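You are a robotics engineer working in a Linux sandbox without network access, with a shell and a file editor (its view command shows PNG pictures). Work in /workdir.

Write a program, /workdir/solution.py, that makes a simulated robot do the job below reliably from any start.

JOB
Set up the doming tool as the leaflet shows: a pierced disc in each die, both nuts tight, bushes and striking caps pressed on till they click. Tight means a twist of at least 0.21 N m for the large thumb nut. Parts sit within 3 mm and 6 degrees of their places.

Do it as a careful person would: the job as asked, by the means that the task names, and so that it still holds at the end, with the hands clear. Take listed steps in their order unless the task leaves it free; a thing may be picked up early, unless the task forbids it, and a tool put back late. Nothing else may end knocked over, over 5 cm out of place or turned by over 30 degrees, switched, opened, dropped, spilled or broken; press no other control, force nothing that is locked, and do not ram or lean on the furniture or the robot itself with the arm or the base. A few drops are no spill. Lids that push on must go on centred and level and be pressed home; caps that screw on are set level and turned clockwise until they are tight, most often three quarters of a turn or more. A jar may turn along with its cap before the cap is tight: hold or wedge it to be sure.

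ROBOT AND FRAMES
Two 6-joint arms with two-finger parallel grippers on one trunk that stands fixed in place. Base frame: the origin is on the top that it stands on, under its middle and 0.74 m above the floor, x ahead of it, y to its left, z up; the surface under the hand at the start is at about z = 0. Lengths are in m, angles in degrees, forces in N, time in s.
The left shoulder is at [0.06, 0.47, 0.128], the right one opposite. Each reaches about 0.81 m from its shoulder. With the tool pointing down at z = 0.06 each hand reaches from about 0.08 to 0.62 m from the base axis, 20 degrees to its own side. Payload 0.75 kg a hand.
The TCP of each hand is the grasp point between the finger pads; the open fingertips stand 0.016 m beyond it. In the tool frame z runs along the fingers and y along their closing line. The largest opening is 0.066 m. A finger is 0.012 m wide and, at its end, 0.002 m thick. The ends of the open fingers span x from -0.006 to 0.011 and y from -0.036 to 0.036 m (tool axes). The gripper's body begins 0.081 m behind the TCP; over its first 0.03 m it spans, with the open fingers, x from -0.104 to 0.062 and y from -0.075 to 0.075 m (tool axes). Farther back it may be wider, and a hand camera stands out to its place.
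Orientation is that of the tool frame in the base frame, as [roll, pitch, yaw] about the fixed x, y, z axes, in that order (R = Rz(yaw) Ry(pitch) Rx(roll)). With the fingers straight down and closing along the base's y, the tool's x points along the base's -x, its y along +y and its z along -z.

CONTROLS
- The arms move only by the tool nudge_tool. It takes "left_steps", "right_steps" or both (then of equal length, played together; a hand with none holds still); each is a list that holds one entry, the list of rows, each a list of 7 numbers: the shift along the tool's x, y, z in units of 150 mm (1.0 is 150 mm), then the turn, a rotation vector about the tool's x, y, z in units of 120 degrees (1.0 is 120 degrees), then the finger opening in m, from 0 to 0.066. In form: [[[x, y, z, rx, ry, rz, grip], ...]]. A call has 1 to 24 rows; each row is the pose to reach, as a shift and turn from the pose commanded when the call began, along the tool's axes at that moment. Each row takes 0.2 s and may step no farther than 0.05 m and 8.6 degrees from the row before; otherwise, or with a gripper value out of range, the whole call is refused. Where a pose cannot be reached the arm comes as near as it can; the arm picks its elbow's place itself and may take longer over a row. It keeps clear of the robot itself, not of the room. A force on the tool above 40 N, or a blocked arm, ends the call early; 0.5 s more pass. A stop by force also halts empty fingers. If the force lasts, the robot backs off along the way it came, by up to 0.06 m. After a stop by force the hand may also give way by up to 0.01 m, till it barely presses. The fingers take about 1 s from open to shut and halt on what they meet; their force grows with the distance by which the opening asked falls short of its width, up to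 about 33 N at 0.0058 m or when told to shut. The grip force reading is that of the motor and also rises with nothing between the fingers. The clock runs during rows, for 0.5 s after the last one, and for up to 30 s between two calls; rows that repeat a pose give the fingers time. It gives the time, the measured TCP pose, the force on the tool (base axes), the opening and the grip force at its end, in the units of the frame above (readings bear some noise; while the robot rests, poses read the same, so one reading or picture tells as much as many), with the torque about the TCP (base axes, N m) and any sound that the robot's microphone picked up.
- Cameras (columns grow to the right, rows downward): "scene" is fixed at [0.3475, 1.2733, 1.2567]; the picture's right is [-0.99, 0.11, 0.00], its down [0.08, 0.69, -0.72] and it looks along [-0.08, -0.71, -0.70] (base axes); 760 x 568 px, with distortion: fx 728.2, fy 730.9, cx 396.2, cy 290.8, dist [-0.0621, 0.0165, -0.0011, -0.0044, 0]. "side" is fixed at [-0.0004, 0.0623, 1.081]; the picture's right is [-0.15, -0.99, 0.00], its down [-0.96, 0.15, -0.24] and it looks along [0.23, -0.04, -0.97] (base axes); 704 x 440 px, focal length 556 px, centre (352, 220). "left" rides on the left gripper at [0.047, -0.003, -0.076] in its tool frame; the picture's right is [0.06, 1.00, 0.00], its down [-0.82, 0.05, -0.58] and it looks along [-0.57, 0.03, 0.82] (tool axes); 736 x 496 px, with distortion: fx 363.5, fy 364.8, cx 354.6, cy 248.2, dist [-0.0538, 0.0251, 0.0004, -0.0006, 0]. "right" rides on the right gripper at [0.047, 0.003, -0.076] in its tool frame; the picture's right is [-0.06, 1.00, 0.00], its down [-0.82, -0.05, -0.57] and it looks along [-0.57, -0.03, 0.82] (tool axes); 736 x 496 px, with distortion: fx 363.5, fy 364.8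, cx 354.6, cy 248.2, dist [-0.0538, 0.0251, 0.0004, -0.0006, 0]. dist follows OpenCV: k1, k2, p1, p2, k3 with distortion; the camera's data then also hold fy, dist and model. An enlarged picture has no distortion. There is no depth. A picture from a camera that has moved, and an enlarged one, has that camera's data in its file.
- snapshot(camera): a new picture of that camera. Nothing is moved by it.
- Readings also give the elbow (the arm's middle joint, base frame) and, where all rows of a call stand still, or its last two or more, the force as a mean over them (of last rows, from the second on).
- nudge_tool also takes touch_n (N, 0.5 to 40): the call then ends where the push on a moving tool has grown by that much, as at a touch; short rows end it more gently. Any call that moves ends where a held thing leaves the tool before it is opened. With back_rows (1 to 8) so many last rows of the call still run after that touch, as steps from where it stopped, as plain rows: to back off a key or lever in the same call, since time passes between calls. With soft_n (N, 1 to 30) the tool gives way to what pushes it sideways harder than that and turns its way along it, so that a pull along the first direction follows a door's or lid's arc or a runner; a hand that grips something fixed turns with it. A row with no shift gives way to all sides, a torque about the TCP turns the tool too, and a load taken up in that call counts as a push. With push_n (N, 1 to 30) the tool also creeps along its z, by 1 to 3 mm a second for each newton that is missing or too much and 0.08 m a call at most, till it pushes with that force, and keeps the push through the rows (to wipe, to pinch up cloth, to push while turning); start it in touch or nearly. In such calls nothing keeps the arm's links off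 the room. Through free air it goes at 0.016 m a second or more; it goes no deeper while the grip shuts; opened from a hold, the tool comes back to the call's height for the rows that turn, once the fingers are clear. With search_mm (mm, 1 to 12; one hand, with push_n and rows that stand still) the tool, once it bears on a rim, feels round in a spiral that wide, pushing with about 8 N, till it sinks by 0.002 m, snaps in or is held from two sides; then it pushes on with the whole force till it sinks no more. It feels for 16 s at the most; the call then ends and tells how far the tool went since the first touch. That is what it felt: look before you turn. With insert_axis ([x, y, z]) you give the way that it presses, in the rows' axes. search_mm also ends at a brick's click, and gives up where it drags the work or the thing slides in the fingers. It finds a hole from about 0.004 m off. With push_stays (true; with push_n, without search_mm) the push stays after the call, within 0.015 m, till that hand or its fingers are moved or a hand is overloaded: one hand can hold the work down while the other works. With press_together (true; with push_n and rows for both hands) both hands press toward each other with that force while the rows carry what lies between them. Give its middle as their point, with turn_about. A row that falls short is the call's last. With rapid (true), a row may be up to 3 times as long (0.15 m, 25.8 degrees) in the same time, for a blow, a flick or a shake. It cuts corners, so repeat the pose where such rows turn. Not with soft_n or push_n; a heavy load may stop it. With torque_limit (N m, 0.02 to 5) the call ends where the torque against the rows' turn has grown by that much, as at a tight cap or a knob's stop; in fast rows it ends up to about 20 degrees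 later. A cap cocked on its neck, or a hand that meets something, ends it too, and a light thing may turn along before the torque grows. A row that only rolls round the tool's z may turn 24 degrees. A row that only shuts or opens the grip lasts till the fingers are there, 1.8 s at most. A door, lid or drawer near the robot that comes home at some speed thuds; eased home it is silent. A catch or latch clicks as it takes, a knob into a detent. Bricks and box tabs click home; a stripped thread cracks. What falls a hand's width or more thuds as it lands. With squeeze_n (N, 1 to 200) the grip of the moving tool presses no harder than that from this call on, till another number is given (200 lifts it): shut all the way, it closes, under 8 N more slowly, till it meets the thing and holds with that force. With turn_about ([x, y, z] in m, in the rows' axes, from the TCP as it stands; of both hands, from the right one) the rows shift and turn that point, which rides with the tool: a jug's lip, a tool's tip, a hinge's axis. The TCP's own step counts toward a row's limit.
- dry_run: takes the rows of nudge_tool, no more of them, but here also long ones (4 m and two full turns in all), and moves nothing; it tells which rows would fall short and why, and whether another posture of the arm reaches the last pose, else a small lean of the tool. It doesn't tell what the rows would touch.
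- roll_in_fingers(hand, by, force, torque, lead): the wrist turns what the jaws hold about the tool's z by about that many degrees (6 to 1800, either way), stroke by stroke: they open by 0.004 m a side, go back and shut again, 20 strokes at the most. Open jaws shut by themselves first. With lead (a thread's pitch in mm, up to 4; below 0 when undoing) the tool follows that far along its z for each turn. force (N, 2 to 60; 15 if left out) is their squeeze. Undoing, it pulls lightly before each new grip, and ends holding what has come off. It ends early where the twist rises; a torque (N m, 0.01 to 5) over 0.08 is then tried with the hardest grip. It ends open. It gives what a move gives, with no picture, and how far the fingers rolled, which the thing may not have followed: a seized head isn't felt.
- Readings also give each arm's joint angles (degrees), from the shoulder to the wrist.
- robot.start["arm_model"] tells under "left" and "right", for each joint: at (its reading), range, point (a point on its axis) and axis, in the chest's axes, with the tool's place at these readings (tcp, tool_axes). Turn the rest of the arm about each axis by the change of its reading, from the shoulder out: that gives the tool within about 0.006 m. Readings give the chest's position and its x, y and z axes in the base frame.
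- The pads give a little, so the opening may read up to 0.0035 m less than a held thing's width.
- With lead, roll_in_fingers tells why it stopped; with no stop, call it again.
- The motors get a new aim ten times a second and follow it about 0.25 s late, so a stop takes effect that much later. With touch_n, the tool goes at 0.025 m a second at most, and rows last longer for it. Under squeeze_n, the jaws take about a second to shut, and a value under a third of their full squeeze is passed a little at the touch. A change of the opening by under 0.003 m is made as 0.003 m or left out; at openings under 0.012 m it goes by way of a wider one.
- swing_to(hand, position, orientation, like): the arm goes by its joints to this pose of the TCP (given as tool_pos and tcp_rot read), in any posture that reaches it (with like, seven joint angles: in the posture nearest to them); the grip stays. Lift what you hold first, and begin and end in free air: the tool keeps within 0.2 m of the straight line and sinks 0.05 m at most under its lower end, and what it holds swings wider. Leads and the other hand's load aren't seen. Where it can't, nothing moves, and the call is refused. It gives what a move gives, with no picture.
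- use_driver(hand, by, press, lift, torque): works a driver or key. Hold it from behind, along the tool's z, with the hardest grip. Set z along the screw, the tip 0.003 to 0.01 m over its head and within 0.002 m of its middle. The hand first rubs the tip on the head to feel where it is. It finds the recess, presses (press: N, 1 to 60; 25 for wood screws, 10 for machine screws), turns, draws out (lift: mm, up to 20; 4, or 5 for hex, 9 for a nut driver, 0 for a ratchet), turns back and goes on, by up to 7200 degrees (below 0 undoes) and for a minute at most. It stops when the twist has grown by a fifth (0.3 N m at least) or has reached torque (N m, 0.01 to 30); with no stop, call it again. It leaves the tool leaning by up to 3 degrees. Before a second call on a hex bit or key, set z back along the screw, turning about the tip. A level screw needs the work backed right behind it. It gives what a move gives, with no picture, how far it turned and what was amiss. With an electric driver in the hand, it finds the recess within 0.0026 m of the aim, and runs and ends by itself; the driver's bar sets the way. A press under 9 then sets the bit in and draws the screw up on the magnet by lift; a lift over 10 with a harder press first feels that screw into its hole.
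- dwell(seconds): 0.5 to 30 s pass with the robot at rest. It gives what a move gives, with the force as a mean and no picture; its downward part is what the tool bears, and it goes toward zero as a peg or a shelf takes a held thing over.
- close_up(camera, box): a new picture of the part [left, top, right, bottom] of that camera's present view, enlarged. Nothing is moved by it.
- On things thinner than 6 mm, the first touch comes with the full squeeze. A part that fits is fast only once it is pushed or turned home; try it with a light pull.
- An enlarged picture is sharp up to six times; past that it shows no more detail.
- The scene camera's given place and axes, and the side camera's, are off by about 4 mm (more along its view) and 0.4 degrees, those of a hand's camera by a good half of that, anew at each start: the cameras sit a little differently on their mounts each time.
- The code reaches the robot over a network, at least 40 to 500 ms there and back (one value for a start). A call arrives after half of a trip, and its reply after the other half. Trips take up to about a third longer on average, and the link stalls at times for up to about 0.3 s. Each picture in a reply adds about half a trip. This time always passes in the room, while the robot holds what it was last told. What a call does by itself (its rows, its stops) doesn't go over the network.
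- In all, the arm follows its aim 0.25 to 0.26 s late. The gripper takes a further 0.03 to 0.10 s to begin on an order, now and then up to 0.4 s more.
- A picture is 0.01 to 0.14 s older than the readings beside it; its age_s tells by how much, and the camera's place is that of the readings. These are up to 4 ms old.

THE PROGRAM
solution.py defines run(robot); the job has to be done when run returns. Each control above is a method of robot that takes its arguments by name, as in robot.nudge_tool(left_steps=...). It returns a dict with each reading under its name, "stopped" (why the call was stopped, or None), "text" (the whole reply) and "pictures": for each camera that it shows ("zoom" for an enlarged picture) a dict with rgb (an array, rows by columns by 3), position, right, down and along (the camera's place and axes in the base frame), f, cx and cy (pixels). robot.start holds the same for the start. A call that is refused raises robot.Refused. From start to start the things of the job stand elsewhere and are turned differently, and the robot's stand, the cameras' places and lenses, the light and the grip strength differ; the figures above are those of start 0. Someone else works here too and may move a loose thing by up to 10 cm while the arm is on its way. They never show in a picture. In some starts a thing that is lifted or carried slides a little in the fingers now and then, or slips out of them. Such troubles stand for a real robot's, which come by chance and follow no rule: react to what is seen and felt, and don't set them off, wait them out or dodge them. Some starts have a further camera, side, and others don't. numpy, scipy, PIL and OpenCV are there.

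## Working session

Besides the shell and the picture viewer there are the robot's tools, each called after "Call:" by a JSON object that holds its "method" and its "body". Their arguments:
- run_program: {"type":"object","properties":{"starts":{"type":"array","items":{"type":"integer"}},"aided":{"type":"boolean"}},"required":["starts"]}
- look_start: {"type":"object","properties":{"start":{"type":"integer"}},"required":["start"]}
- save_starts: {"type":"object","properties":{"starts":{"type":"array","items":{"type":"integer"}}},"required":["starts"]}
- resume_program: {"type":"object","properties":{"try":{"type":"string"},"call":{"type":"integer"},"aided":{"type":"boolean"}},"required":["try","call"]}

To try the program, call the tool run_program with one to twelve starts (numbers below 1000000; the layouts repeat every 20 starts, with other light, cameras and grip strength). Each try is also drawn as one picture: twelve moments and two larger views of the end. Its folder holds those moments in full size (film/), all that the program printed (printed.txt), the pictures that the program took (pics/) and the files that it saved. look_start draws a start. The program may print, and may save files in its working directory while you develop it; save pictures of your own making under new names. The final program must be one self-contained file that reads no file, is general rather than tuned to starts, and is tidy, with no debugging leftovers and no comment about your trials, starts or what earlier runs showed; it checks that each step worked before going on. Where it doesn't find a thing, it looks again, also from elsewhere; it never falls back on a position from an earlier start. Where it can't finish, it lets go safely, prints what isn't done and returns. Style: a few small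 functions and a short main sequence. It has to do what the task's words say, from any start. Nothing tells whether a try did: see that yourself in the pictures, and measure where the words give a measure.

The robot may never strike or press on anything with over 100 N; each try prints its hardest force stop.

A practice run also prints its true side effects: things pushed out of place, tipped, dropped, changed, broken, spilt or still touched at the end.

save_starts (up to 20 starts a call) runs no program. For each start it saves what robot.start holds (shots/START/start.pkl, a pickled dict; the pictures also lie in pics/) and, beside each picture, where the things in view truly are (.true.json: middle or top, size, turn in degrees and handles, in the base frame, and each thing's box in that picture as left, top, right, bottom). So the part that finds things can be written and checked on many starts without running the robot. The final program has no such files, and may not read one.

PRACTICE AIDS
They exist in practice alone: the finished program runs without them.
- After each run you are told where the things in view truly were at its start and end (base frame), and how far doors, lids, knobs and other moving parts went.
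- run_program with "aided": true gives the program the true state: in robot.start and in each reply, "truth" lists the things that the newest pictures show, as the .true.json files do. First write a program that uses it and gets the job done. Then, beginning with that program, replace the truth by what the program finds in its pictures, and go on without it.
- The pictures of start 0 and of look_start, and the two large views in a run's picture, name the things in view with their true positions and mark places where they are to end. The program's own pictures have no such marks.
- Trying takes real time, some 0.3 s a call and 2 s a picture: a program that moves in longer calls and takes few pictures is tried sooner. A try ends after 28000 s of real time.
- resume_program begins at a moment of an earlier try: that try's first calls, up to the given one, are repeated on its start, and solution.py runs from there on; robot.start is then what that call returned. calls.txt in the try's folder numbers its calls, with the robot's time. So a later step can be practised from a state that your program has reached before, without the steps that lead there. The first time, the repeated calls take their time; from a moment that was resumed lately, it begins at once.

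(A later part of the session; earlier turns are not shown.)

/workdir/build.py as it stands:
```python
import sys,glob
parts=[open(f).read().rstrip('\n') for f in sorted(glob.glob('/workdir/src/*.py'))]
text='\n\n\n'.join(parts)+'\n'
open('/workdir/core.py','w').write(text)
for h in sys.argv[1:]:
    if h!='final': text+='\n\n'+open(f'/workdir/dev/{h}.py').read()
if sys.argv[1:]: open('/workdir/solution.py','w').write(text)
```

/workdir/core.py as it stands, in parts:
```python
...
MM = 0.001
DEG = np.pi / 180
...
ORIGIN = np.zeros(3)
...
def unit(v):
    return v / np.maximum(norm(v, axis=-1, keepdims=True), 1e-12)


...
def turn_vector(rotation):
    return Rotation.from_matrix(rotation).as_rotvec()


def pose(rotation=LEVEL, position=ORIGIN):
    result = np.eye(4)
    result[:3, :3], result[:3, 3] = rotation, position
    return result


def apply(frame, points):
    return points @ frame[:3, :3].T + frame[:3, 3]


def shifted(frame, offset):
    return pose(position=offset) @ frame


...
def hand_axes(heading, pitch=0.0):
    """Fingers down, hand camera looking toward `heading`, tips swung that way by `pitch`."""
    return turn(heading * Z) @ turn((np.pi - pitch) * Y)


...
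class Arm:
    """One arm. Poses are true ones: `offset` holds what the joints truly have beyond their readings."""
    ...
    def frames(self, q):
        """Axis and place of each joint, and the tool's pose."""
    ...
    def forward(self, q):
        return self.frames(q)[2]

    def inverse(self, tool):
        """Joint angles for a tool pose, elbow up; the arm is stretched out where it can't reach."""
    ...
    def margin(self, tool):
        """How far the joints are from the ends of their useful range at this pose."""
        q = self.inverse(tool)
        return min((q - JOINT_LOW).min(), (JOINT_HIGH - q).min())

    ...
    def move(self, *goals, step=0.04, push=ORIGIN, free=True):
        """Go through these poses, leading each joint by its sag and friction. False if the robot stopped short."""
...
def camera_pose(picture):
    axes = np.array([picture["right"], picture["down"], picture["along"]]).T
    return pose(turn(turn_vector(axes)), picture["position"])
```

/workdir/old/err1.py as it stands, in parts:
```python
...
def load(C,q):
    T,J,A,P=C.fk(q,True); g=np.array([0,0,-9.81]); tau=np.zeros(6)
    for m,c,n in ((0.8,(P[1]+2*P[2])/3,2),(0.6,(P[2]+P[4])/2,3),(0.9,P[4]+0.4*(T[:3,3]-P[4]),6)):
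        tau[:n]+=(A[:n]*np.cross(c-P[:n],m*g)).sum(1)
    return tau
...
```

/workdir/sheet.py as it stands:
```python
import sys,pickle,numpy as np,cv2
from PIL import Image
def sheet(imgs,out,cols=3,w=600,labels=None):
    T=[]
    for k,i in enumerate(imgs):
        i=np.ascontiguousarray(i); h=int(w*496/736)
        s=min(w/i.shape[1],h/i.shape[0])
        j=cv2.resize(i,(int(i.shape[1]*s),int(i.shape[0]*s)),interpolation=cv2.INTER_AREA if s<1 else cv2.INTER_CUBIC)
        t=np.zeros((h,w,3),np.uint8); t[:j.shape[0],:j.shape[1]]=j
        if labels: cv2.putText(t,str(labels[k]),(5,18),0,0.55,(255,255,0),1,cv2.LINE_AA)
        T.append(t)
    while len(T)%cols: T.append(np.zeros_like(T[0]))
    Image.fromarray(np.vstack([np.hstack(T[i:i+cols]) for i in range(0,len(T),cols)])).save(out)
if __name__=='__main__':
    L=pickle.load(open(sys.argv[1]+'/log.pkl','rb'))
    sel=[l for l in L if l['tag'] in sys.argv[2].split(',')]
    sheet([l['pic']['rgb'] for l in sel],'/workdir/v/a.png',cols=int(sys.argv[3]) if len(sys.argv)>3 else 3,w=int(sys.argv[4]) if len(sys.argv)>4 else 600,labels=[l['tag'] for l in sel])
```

View /workdir/v/a.png

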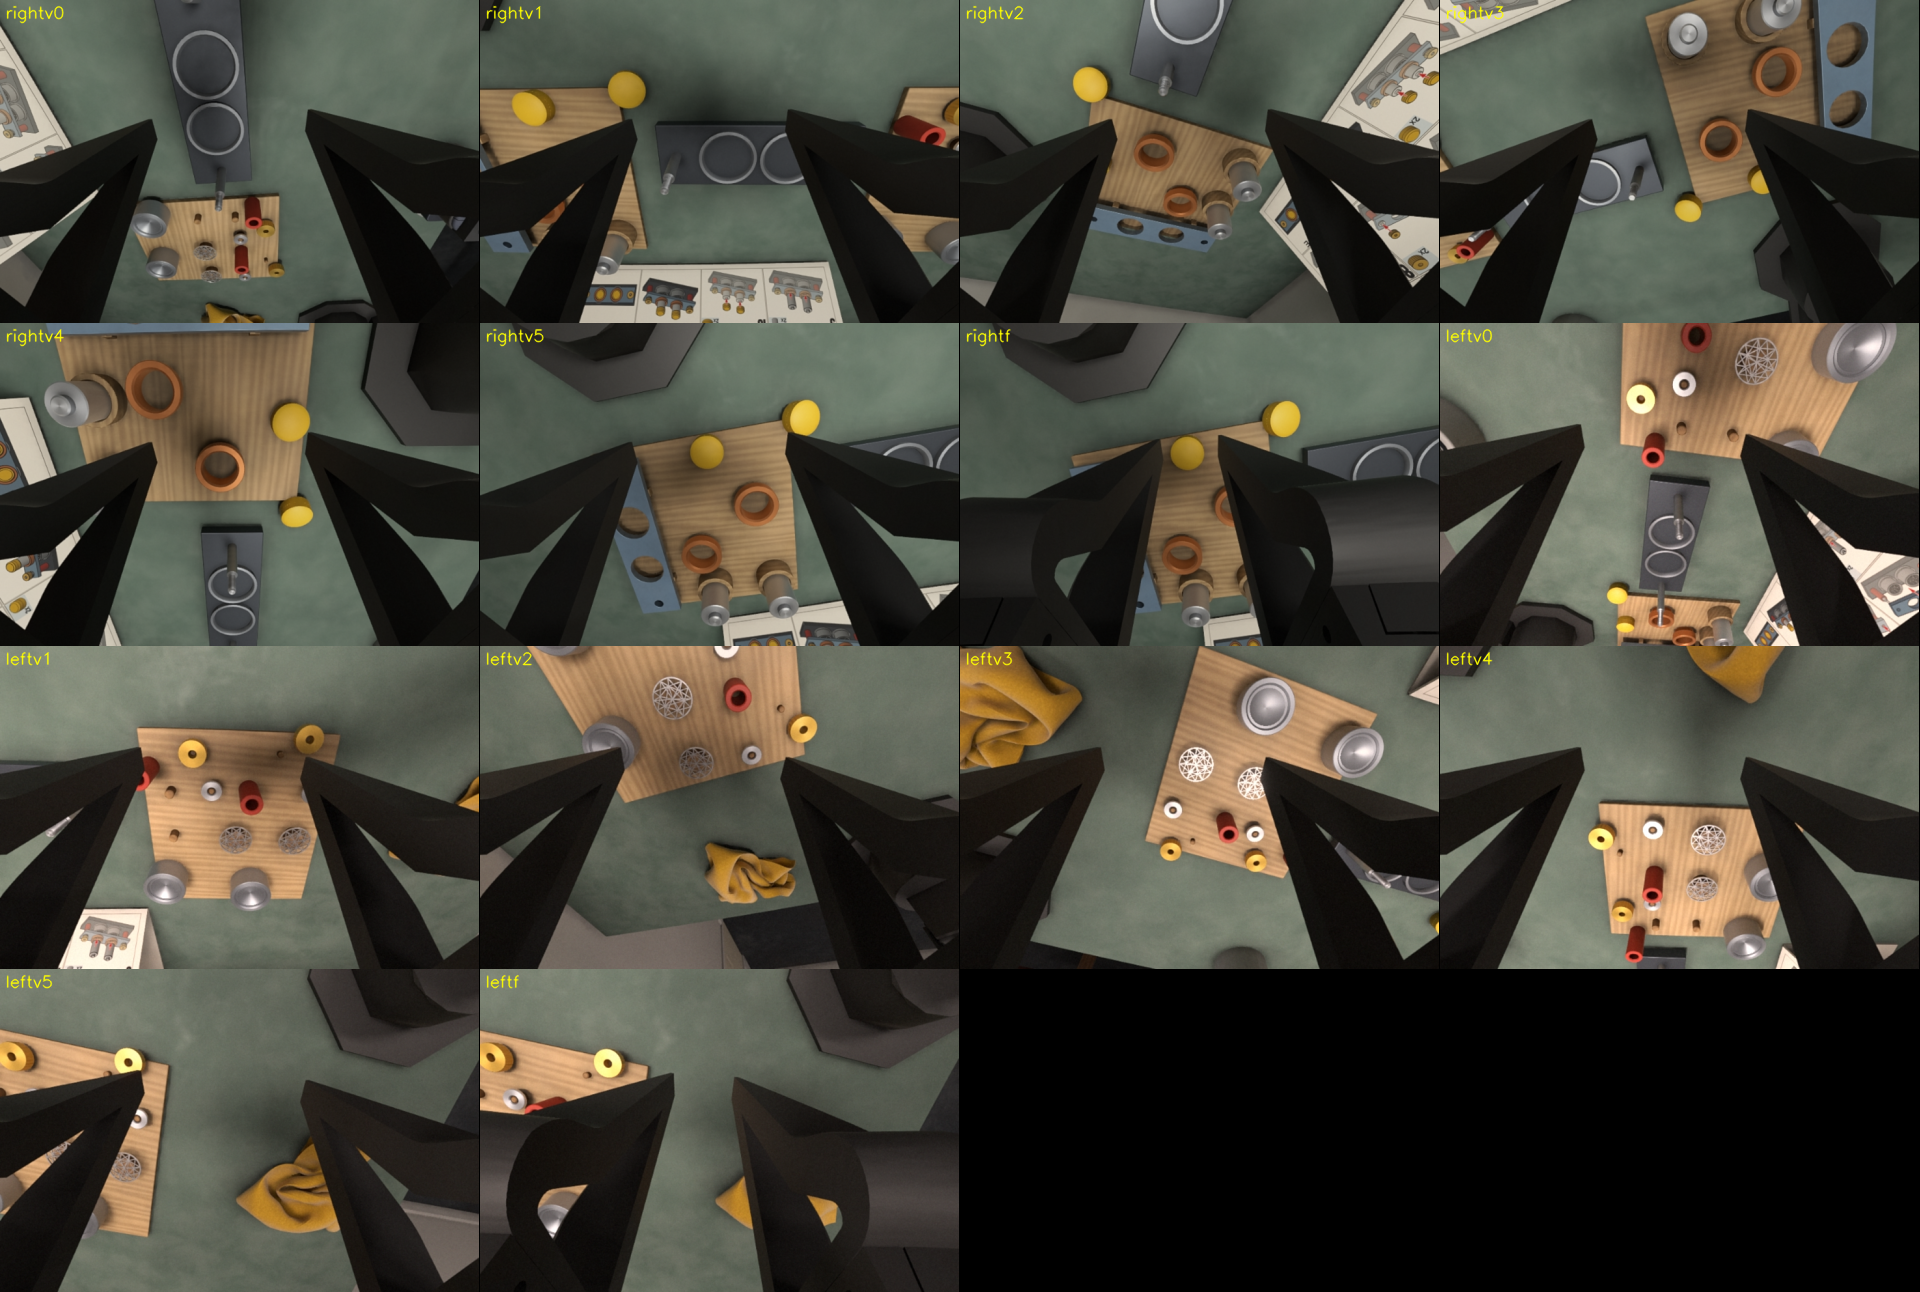

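```bash
cd /workdir && cat old/dims0.py; python3 - <<'EOF'
import pickle,cv2,numpy as np
from sheet import sheet
st,L=pickle.load(open('runs/008_start10/log.pkl','rb'))
O=[]
for side in('right',):
    A=np.array([l['pic']['rgb'] for l in L if 'pic' in l and l['side']==side and l['tag']!='f']).astype(float)
    O.append((255*(A.mean(0)/255)**.55).astype(np.uint8))
    O.append((255*([l['pic']['rgb'] for l in L if 'pic' in l and l['side']==side and l['tag']=='f'][0]/255)**.55).astype(np.uint8))
sheet(O,'v/a.png',2,736)
EOF
```

```text
from core0 import *
D=dict(bt=16,bl=240,bw=80,rx=36,ro=34.5,rh=22,rc=31,ri=29,rz=19,px=100,pr=6,ps=66,tr=4,tt=91,tc=1,
 Lx=342.5,Ly=277.8,La=0,Ll=250,Lw=220,Rx=338.5,Ry=-281,Ra=-5.2,Rl=250,Rw=240,Bx=328,By=-13,Ba=-89,
 Px=333,Py=-365,Pa=-5.2,pl=228,pw=58,hr=22.4,sr=6.5,hx=36,sx=100,
 dr=28,dh=30,dc=23,ds=21,dz=27.5,dcup=18,d0x=430,d0y=332,d1x=430,d1y=228,
 cr=20.5,c0x=350,c0y=355,c1x=350,c1y=280,ch=1,cz=23,
 wr=11.75,wc=5.5,wi=4.4,wz=3,w0x=285,w0y=365,w1x=285,w1y=250,
 vr=11.75,vi=6.7,vh=42,v0x=355,v0y=178,v1x=257,v1y=184,
 nr=14.4,ni=4.2,nh=15,n0x=243,n0y=325,n1x=404,n1y=151,
 ur=25.5,ub=22,uf=14,uh=22,uc=20,ui=18.3,uz=20,u0x=334,u0y=-200,u1x=342,u1y=-281,
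 kr=19,kh=17,k0x=235,k0y=-180,k1x=239,k1y=-258,
 qr=18,qs=62,qc=1,qp=8,qt=70,qd=1,qn=5,q0x=429,q0y=-288,Hr=25,Hi=19.5,Hh=22,H1x=436.5,H1y=-203.5)
def bodies(D,only=None):
    g=type('o',(),D); B={}
    ring=[(g.ri,g.bt),(g.ro,g.bt),(g.ro,g.rh),(g.rc,g.rh),(g.ri,g.rz)]
    post=[(0,g.bt),(g.pr,g.bt),(g.pr,g.ps),(g.tr,g.ps),(g.tr,g.tt-g.tc),(g.tr-g.tc,g.tt),(0,g.tt)]
    F=lambda x,y,z,a=0:flat(x/1000,y/1000,z/1000,np.radians(a))
    B['bol']=([box(g.bl,g.bw,0,g.bt)]+[lathe(ring,s*g.rx) for s in(-1,1)]+[lathe(post,s*g.px) for s in(-1,1)],F(g.Bx,g.By,0,g.Ba))
    B['L']=([box(g.Ll,g.Lw,0,9)],F(g.Lx,g.Ly,0,g.La)); B['R']=([box(g.Rl,g.Rw,0,9)],F(g.Rx,g.Ry,0,g.Ra))
    B['plate']=([box(g.pl,g.pw,0,10,[(g.hx,g.hr),(-g.hx,g.hr),(g.sx,g.sr),(-g.sx,g.sr)])],F(g.Px,g.Py,21,g.Pa))
    for i in '01':
        at=lambda k,z:F(D[k+i+'x'],D[k+i+'y'],z)
        B['die'+i]=([lathe([(0,0),(g.dr,0),(g.dr,g.dh),(g.dc,g.dh),(g.ds,g.dz),(g.dcup,g.dz),(0,20)])],at('d',9))
        B['disc'+i]=([lathe([(g.cr-1.2,0),(g.cr,0),(g.cr,g.ch),(g.cr-1.2,g.ch)])],at('c',g.cz))
        B['washer'+i]=([lathe([(g.wi,0),(g.wr,0),(g.wr,4),(g.wc,4),(g.wi,g.wz)])],at('w',19))
        B['sleeve'+i]=([lathe([(g.vi,0),(g.vr,0),(g.vr,g.vh),(g.vi,g.vh)])],at('v',9))
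        B['nut'+i]=([lathe([(g.ni,0),(g.nr,0),(g.nr,g.nh),(g.ni,g.nh)])],at('n',9 if i=='0' else 0))
        B['bush'+i]=([lathe([(g.ui,0),(g.ub,0),(g.ub,g.uf),(g.ur,g.uf),(g.ur,g.uh),(g.uc,g.uh),(g.ui,g.uz)])],at('u',9))
        B['cap'+i]=([lathe([(0,0),(g.kr,0),(g.kr,g.kh),(0,19)])],at('k',9))
    B['punch']=([lathe([(0,0),(g.qr,g.qn),(g.qr,g.qs-g.qc),(g.qr-g.qc,g.qs),(g.qp,g.qs),(g.qp,g.qt-g.qd),(g.qp-g.qd,g.qt),(0,g.qt)])],F(g.q0x,g.q0y,9))
    H=[lathe([(g.Hi,0),(g.Hr,0),(g.Hr,g.Hh),(g.Hi,g.Hh)])]
    B['h0']=(H,F(g.q0x,g.q0y,9)); B['h1']=(H,F(g.H1x,g.H1y,9))
    return list(B.values())
```

View /workdir/v/a.png

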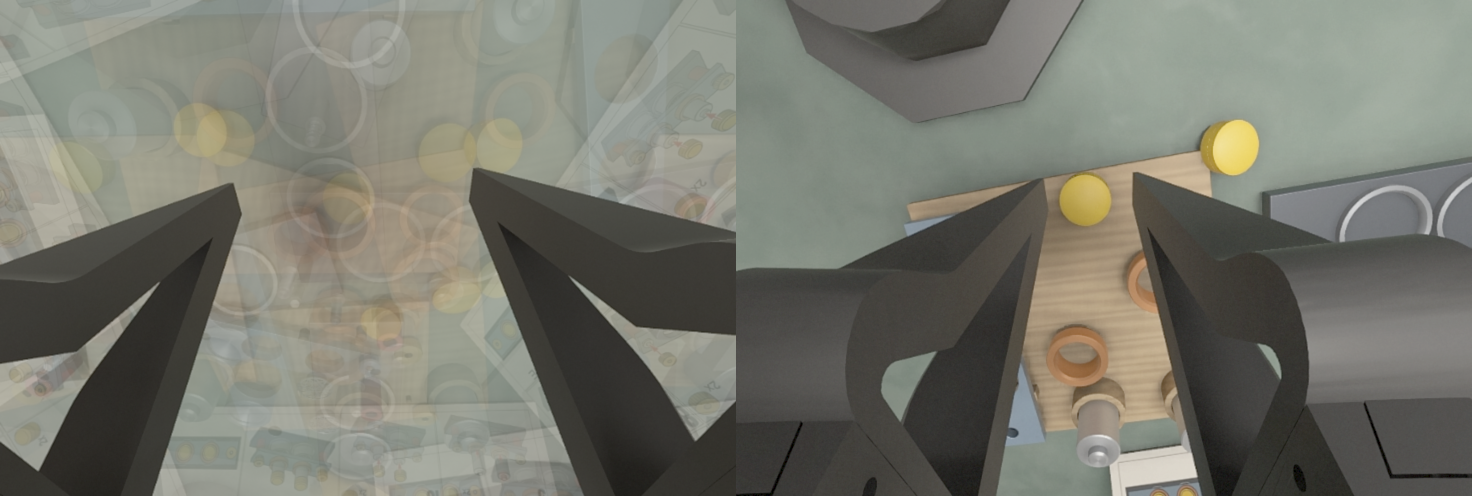

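```bash
cd /workdir && cat > src/30_shapes.py <<'EOF'
# ---------------------------------------------------------------- shapes

class Shape:
    """Turned solids on upright axes, with an optional block and loose lines. Sizes are given in mm."""

    def __init__(self, *profiles, at=(0,), block=None, holes=(), lines=()):
        self.block = None if block is None else np.array([[-block[0] / 2, -block[1] / 2, 0],
                                                          [block[0] / 2, block[1] / 2, block[2]]]) * MM
        edges, walls = [straight_edge(*np.array(line) * MM, ORIGIN) for line in lines], []
        for profile, x in zip(profiles, np.array(at) * MM):
            corners = np.array(profile) * MM
            sides = np.roll(corners, -1, 0) - corners
            outward = unit(sides[:, ::-1] * [1, -1])
            walls += [(x, *corner, side[0], side[1] or 1e-5) for corner, side in zip(corners, sides)]
            edges += [round_edge(x, *corner, normal)
                      for corner, normal in zip(corners, unit(outward + np.roll(outward, 1, 0))) if corner[0]]
        if block:
            corners = self.block[1] * [[1, 1, 1], [-1, 1, 1], [-1, -1, 1], [1, -1, 1]]
            for a, b in zip(corners, np.roll(corners, 1, 0)):
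                out = unit((a + b) * [1, 1, 0])
                edges += [straight_edge(a, b, out + Z), straight_edge(a * [1, 1, 0], b * [1, 1, 0], out - Z)]
            edges += [round_edge(x * MM, r * MM, self.block[1, 2], (-1, 1)) for x, r in holes]
        self.walls = np.reshape(walls, (-1, 5))
        self.edges = np.concatenate(edges, axis=1)
        low, high = self.edges[0].min(0), self.edges[0].max(0)
        self.height, self.radius = high[2], high[1]
        self.middle, self.extent = (low + high) / 2, norm(high - low) / 2

    def outline(self, eye):
        """Points and directions of the edges and silhouettes that face an eye at this place."""
        edges = [self.edges]
        for x, r, z, _, rise in self.walls[(self.walls[:, 4] > 3 * MM) & (self.walls[:, 3] == 0)]:
            spread = np.arccos(min(1, r / np.hypot(eye[0] - x, eye[1])))
            for angle in np.arctan2(eye[1], eye[0] - x) + np.array([spread, -spread]):
                out = np.array([np.cos(angle), np.sin(angle), 0])
                edges.append(straight_edge(x * X + r * out + z * Z, x * X + r * out + (z + rise) * Z, out))
        points, tangents, normals = np.concatenate(edges, axis=1)
        seen = ~self.hides(eye, points + 0.15 * MM * normals)
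        return points[seen], tangents[seen]

    def hides(self, eye, points):
        """Which of these points the solid hides from the eye."""
        ray = eye - points
        x, r, z, widen, rise = self.walls.T[:, :, None]
        dx, dy, dz = points[:, 0] - x, points[:, 1], points[:, 2] - z
        here, rate = r + widen / rise * dz, widen / rise * ray[:, 2]
        a, b = ray[:, 0] ** 2 + ray[:, 1] ** 2 - rate ** 2, ray[:, 0] * dx + ray[:, 1] * dy - rate * here
        with np.errstate(all="ignore"):
            t = (np.sqrt(b * b - a * (dx * dx + dy * dy - here * here)) * [[[1]], [[-1]]] - b) / a
            hidden = ((t > 0) & (t < 1) & (abs((dz + t * ray[:, 2]) / rise - 0.5) < 0.5)).any((0, 1))
            if self.block is not None:
                t = (self.block[:, None] - points) / ray
                hidden |= np.maximum(t.min(0).max(1), 0) < np.minimum(t.max(0).min(1), 1)
        return hidden


def straight_edge(a, b, normal):
    count = int(np.clip(norm(b - a) / (2 * MM), 3, 50))
    points = a + (b - a) * (np.arange(count)[:, None] + 0.5) / count
    return np.array(np.broadcast_arrays(points, unit(b - a), unit(normal)))


def round_edge(x, r, z, normal):
    angle = np.linspace(0, 2 * np.pi, int(np.clip(np.pi * r / MM, 14, 64)), endpoint=False)
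    out = np.c_[np.cos(angle), np.sin(angle), 0 * angle]
    return np.array([x * X + r * out + z * Z, np.cross(Z, out), normal[0] * out + normal[1] * Z])


def tube(inner, outer, top, bottom=0):
    return [(inner, bottom), (outer, bottom), (outer, top), (inner, top)]


RING = [(28.8, 17.2), (34.1, 17.2), (34.1, 23.5), (30.3, 23.5), (28.8, 21)]
POST = [(0, 17.2), (6, 17.2), (6, 67), (4, 67), (4, 90), (3, 91), (0, 91)]
SHAPES = {
    "left board": Shape(block=(250, 220, 9)),
    "right board": Shape(block=(250, 240, 9)),
    "bolster": Shape(RING, RING, POST, POST, at=(36, -36, 98, -98), block=(239.5, 79.2, 17.2)),
    "plate": Shape(block=(228, 57.7, 10), holes=((36, 22.3), (-36, 22.3), (98, 6.3), (-98, 6.3))),
    "die": Shape([(0, 0), (27.9, 0), (27.9, 30), (23, 30), (21.1, 28.3), (18.6, 28.3), (0, 20)]),
    "disc": Shape(tube(19.4, 20.45, 0.9)),
    "sleeve": Shape(tube(6.3, 11.7, 41.6)),
    "washer": Shape([(4.3, 0), (11.7, 0), (11.7, 4), (5.6, 4), (4.3, 2.8)]),
    "nut": Shape(tube(4, 14.7, 15)),
    "bush": Shape([(18.5, 0), (21.8, 0), (21.8, 9.2), (26.4, 9.2), (26.4, 21.7), (20.4, 21.7), (18.5, 19.7)]),
    "punch": Shape([(0, 0), (18.05, 5), (18.05, 60.7), (17, 61.7), (8, 61.7), (8, 68.1), (6.4, 69.7), (0, 69.7)]),
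    "cap": Shape([(0, 0), (19, 0), (19, 15.6), (0, 19)]),
    "holder": Shape(tube(18.4, 24.8, 22.6)),
}
FINGER_EDGE = np.array([[16.2, 13.2, -16.3], [10.2, -0.72, 14.3], [0.2, -0.8, 14.2], [-14.2, 4.1, -15.5]])
FINGER_SHADOW = np.array([[10.2, -0.8, 14.3], [0.2, -0.8, 14.2], [17, 15, -20], [22, 30, -35], [22, 110, -35],
                          [-30, 7.5, -45], [-60, 8, -45], [-60, 110, -35]])


def both_fingers(points, opening):
    """Points given for one finger in mm from its inner face, placed on both fingers at this opening."""
    one = points + [0, opening / MM / 2, 0]
    return one, one * [1, -1, 1]


class Thing:
    def __init__(self, kind, frame):
        self.kind, self.shape, self.frame = kind, SHAPES[kind], frame

    @property
    def middle(self):
        return apply(self.frame, self.shape.middle)
EOF
cat > src/40_vision.py <<'EOF'
# ---------------------------------------------------------------- pictures

class Picture:
    """A picture of a hand camera, as log brightness and two log colour ratios."""

    def __init__(self, arm, data):
        self.arm, self.opening = arm, arm.opening
        self.joints = arm.inverse(camera_pose(data) @ inv(arm.given_mount))
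        self.focal = np.array([data["f"], data.get("fy", data["f"])])
        self.centre = np.array([data["cx"], data["cy"]]) - 0.5
        self.lens = data.get("dist", np.zeros(5))
        red, green, blue = cv2.split(np.log(cv2.GaussianBlur(data["rgb"].astype(np.float32), (0, 0), 0.8) + 6))
        self.image = cv2.merge([(red + green + blue) / 3, 2.5 * (red - green), 2 * (blue - green)])
        self.mask_fingers()

    @property
    def camera(self):
        return self.arm.forward(self.joints + self.arm.offset) @ self.arm.mount

    def mask_fingers(self):
        self.clear = np.zeros(self.image.shape[:2], np.uint8)
        self.clear[2:-2, 2:-2] = 1
        for finger in both_fingers(FINGER_SHADOW, self.opening):
            corners = apply(inv(self.arm.mount), finger * MM)
            pixels = corners[:, :2] / corners[:, 2:] * self.focal + self.centre
            cv2.fillConvexPoly(self.clear, cv2.convexHull(pixels.astype(np.int32)), 0)
        self.clear = cv2.erode(self.clear, np.ones((9, 9)))

    def pixels(self, points):
        """Where points in the camera's frame appear; far outside for those that it can't see."""
        depth = np.maximum(points[..., 2], 1e-3)
        a, b = np.clip(points[..., 0] / depth, -1.5, 1.5), np.clip(points[..., 1] / depth, -1.5, 1.5)
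        k1, k2, p1, p2, _ = map(float, self.lens)
        square = a * a + b * b
        gain = 1 + square * (k1 + k2 * square) + 2 * (p1 * b + p2 * a)
        return np.stack([a * gain + p2 * square, b * gain + p1 * square], -1) * self.focal + self.centre

    def outline(self, shape, frame, others=()):
        """The edge points of a shape at this world pose that are in plain view, in the shape's frame."""
        camera = self.camera
        eye = camera[:3, 3]
        points, tangents = shape.outline(apply(inv(frame), eye))
        world = apply(frame, points)
        seen = sample(self.clear, self.pixels(apply(inv(camera), world))) > 0
        rays = unit(world - eye)
        for other in others:
            near = seen & (norm(np.cross(rays, other.middle - eye), axis=1) < other.shape.extent)
            if near.any():
                back = inv(other.frame)
                seen[near] = ~other.shape.hides(apply(back, eye), apply(back, world[near] - 2 * MM * rays[near]))
        return points[seen], tangents[seen]

    def find_edges(self, points, tangents, reach, image=None):
        """Near each point (camera frame), the likeliest edge across its tangent: pixel, normal and strength."""
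        pixels = self.pixels(points)
        along = unit(self.pixels(points + 1e-4 * tangents) - pixels)
        normal = along[:, ::-1] * [-1, 1]
        steps = np.arange(-1.5 * reach - 1, 1.5 * reach + 1.1, 0.5)
        line = pixels[:, None] + steps[:, None] * normal[:, None]
        profile = sum(sample(self.image if image is None else image, line + side * along[:, None])
                      for side in (-1.5, 0, 1.5)) / 3
        slope = norm(np.atleast_3d(profile[:, 2:] - profile[:, :-2]), axis=-1)
        before, at, after = slope[:, :-2], slope[:, 1:-1], slope[:, 2:]
        strength = (at / (at + 0.06)) ** 2 * (at >= after) * (at > before)
        if image is not None or self.clear is not None:
            strength *= sample(self.clear, line[:, 2:-2])
        best = np.arange(len(points)), (strength * np.exp(-0.5 * (steps[2:-2] / reach) ** 2)).argmax(1)
        fine = np.clip((before - after)[best] / np.minimum((before - 2 * at + after)[best], -1e-9), -1, 1)
        return pixels + (steps[2:-2][best[1]] + fine / 4)[:, None] * normal, normal, strength[best]


def sample(image, pixels):
    flat = pixels.astype(np.float32).reshape(len(pixels), -1, 2)
    values = cv2.remap(image, flat, None, cv2.INTER_LINEAR) if flat.size else np.zeros(0, image.dtype)
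    return values.reshape(pixels.shape[:-1] + image.shape[2:])


def refine(sights, frames, size, reaches, images=None):
    """Fit unknowns x (in units of their expected spread) to the edges in pictures.

    sights: (picture, points, tangents); frames(x): for each sight the pose of its points in the camera's frame.
    Returns x and, for each sight, how well each point lies on an edge."""
    x = np.zeros(size)
    start = frames(x)
    rates = np.array([[np.r_[b[:3, 3] - a[:3, 3], turn_vector(b[:3, :3] @ a[:3, :3].T)] / 0.01
                       for a, b in zip(start, frames(0.01 * e))] for e in np.eye(size)]).transpose(1, 2, 0)
    for reach in reaches:
        found = [picture.find_edges(apply(frame, points), tangents @ frame[:3, :3].T, reach, images and images[picture])
                 for (picture, points, tangents), frame in zip(sights, frames(x))]
        for _ in range(2):
            matrix, gradient, fits = np.eye(size), x.copy(), []
            for (picture, points, _), (edge, normal, strength), frame, rate in zip(sights, found, frames(x), rates):
                seen = apply(frame, points)
                error = ((picture.pixels(seen) - edge) * normal).sum(1)
                pull = np.c_[normal, -(normal * seen[:, :2]).sum(1) / seen[:, 2]] * picture.focal[0] / seen[:, 2:]
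                rows = np.c_[pull, np.cross(seen - frame[:3, 3], pull)] @ rate
                weight = strength / (1 + (error / (0.4 * reach)) ** 2) ** 2 / max(1, 0.4 * reach) ** 2
                matrix += rows.T @ (weight[:, None] * rows)
                gradient += rows.T @ (weight * error)
                fits.append(np.minimum(strength / 0.2, 1) * np.exp(-(error / 1.1) ** 4))
            x = x - np.linalg.solve(matrix, gradient)
    return x, fits
EOF
cat > dev/survey.py <<'EOF'
import pickle, time, os
VIEWS = [(0.20, 0.00, 0.23, 0, -10), (0.31, 0.11, 0.23, -90, -8), (0.38, 0.0, 0.24, -165, -10), (0.29, -0.14, 0.21, -88, -5),
         (0.21, -0.17, 0.21, 5, -10), (0.32, -0.13, 0.22, 75, -8)]
def board_y(p,sign):
    g=np.stack(np.meshgrid(np.arange(0.2,0.44,0.004),sign*np.arange(-0.03,0.6,0.004),[0.009],indexing='ij'),-1)[:,:,0]
    uv=p.pixels(apply(inv(p.camera),g)); c=sample(p.image,uv); ok=sample(p.clear,uv)>0
    a0=np.percentile(c[ok][:,1],20); b0=np.median(c[ok&(abs(c[...,1]-a0)<0.08)][:,2])
    a,b=(c[...,1]-a0)/2.5,(c[...,2]-b0)/2
    wood=ok&(a>0.18)&(a<0.65)&(b>-0.5)&(b<0)
    s=np.convolve((wood*1.0-0.5*(ok&~wood)).sum(0),np.ones(56),'same'); k=np.flatnonzero((abs(g[0,:,1])>0.1)&(abs(g[0,:,1])<0.46))
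    return g[0,k[s[k].argmax()],1]
def run(robot):
    LOG=[]; t0=time.time()
    arms=[Arm(robot,'left'),Arm(robot,'right')]
    def park(a): a.move(pose(hand_axes(0),[0.28,0.55*a.sign,0.22]))
    def pic(a,tag):
        t=time.time(); p=robot.snapshot(camera=a.side)['pictures'][a.side]
        LOG.append(dict(tag=tag,side=a.side,pic=p,opening=a.opening,joints=a.joints,t=a.reply['t'],dt=time.time()-t))
        return p
    park(arms[0])
    for a in arms[::-1]:
        a.move(pose(hand_axes(0),[0.30,0.23 if a.sign>0 else -0.32,0.27]))
        y0=board_y(Picture(a,pic(a,'v')),a.sign); print(a.side,'%.3f'%y0,end=' ')
        for k,(x,y,z,h,p) in enumerate(VIEWS):
            G=pose(hand_axes(h*DEG*a.sign,p*DEG),[x,y0+y*a.sign,z])
            for _ in range(12):
                if a.margin(G)>0: break
                G=shifted(G,0.01*unit((a.shoulder-G[:3,3])*[1,1,0]))
            else: print('noreach',k)
            ok=a.move(G)
            LOG.append(dict(tag='err',side=a.side,q=a.joints,e=a.joints-a.inverse(G),ok=ok))
            pic(a,'v%d'%k)
        if a.sign<0: park(a)
    print('real %.0f'%(time.time()-t0),time.strftime('%X'),os.getpid(),os.cpu_count())
    pickle.dump((dict(robot.start),LOG),open('log.pkl','wb'))
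EOF
python3 build.py survey; (for i in $(seq 40); do sleep 5; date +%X; ps -eo pid,rss,pcpu,cmd --sort=-rss | head -14 | cut -c1-120; done > /tmp/ps.txt 2>&1 &)
```

```text
(no output)
```

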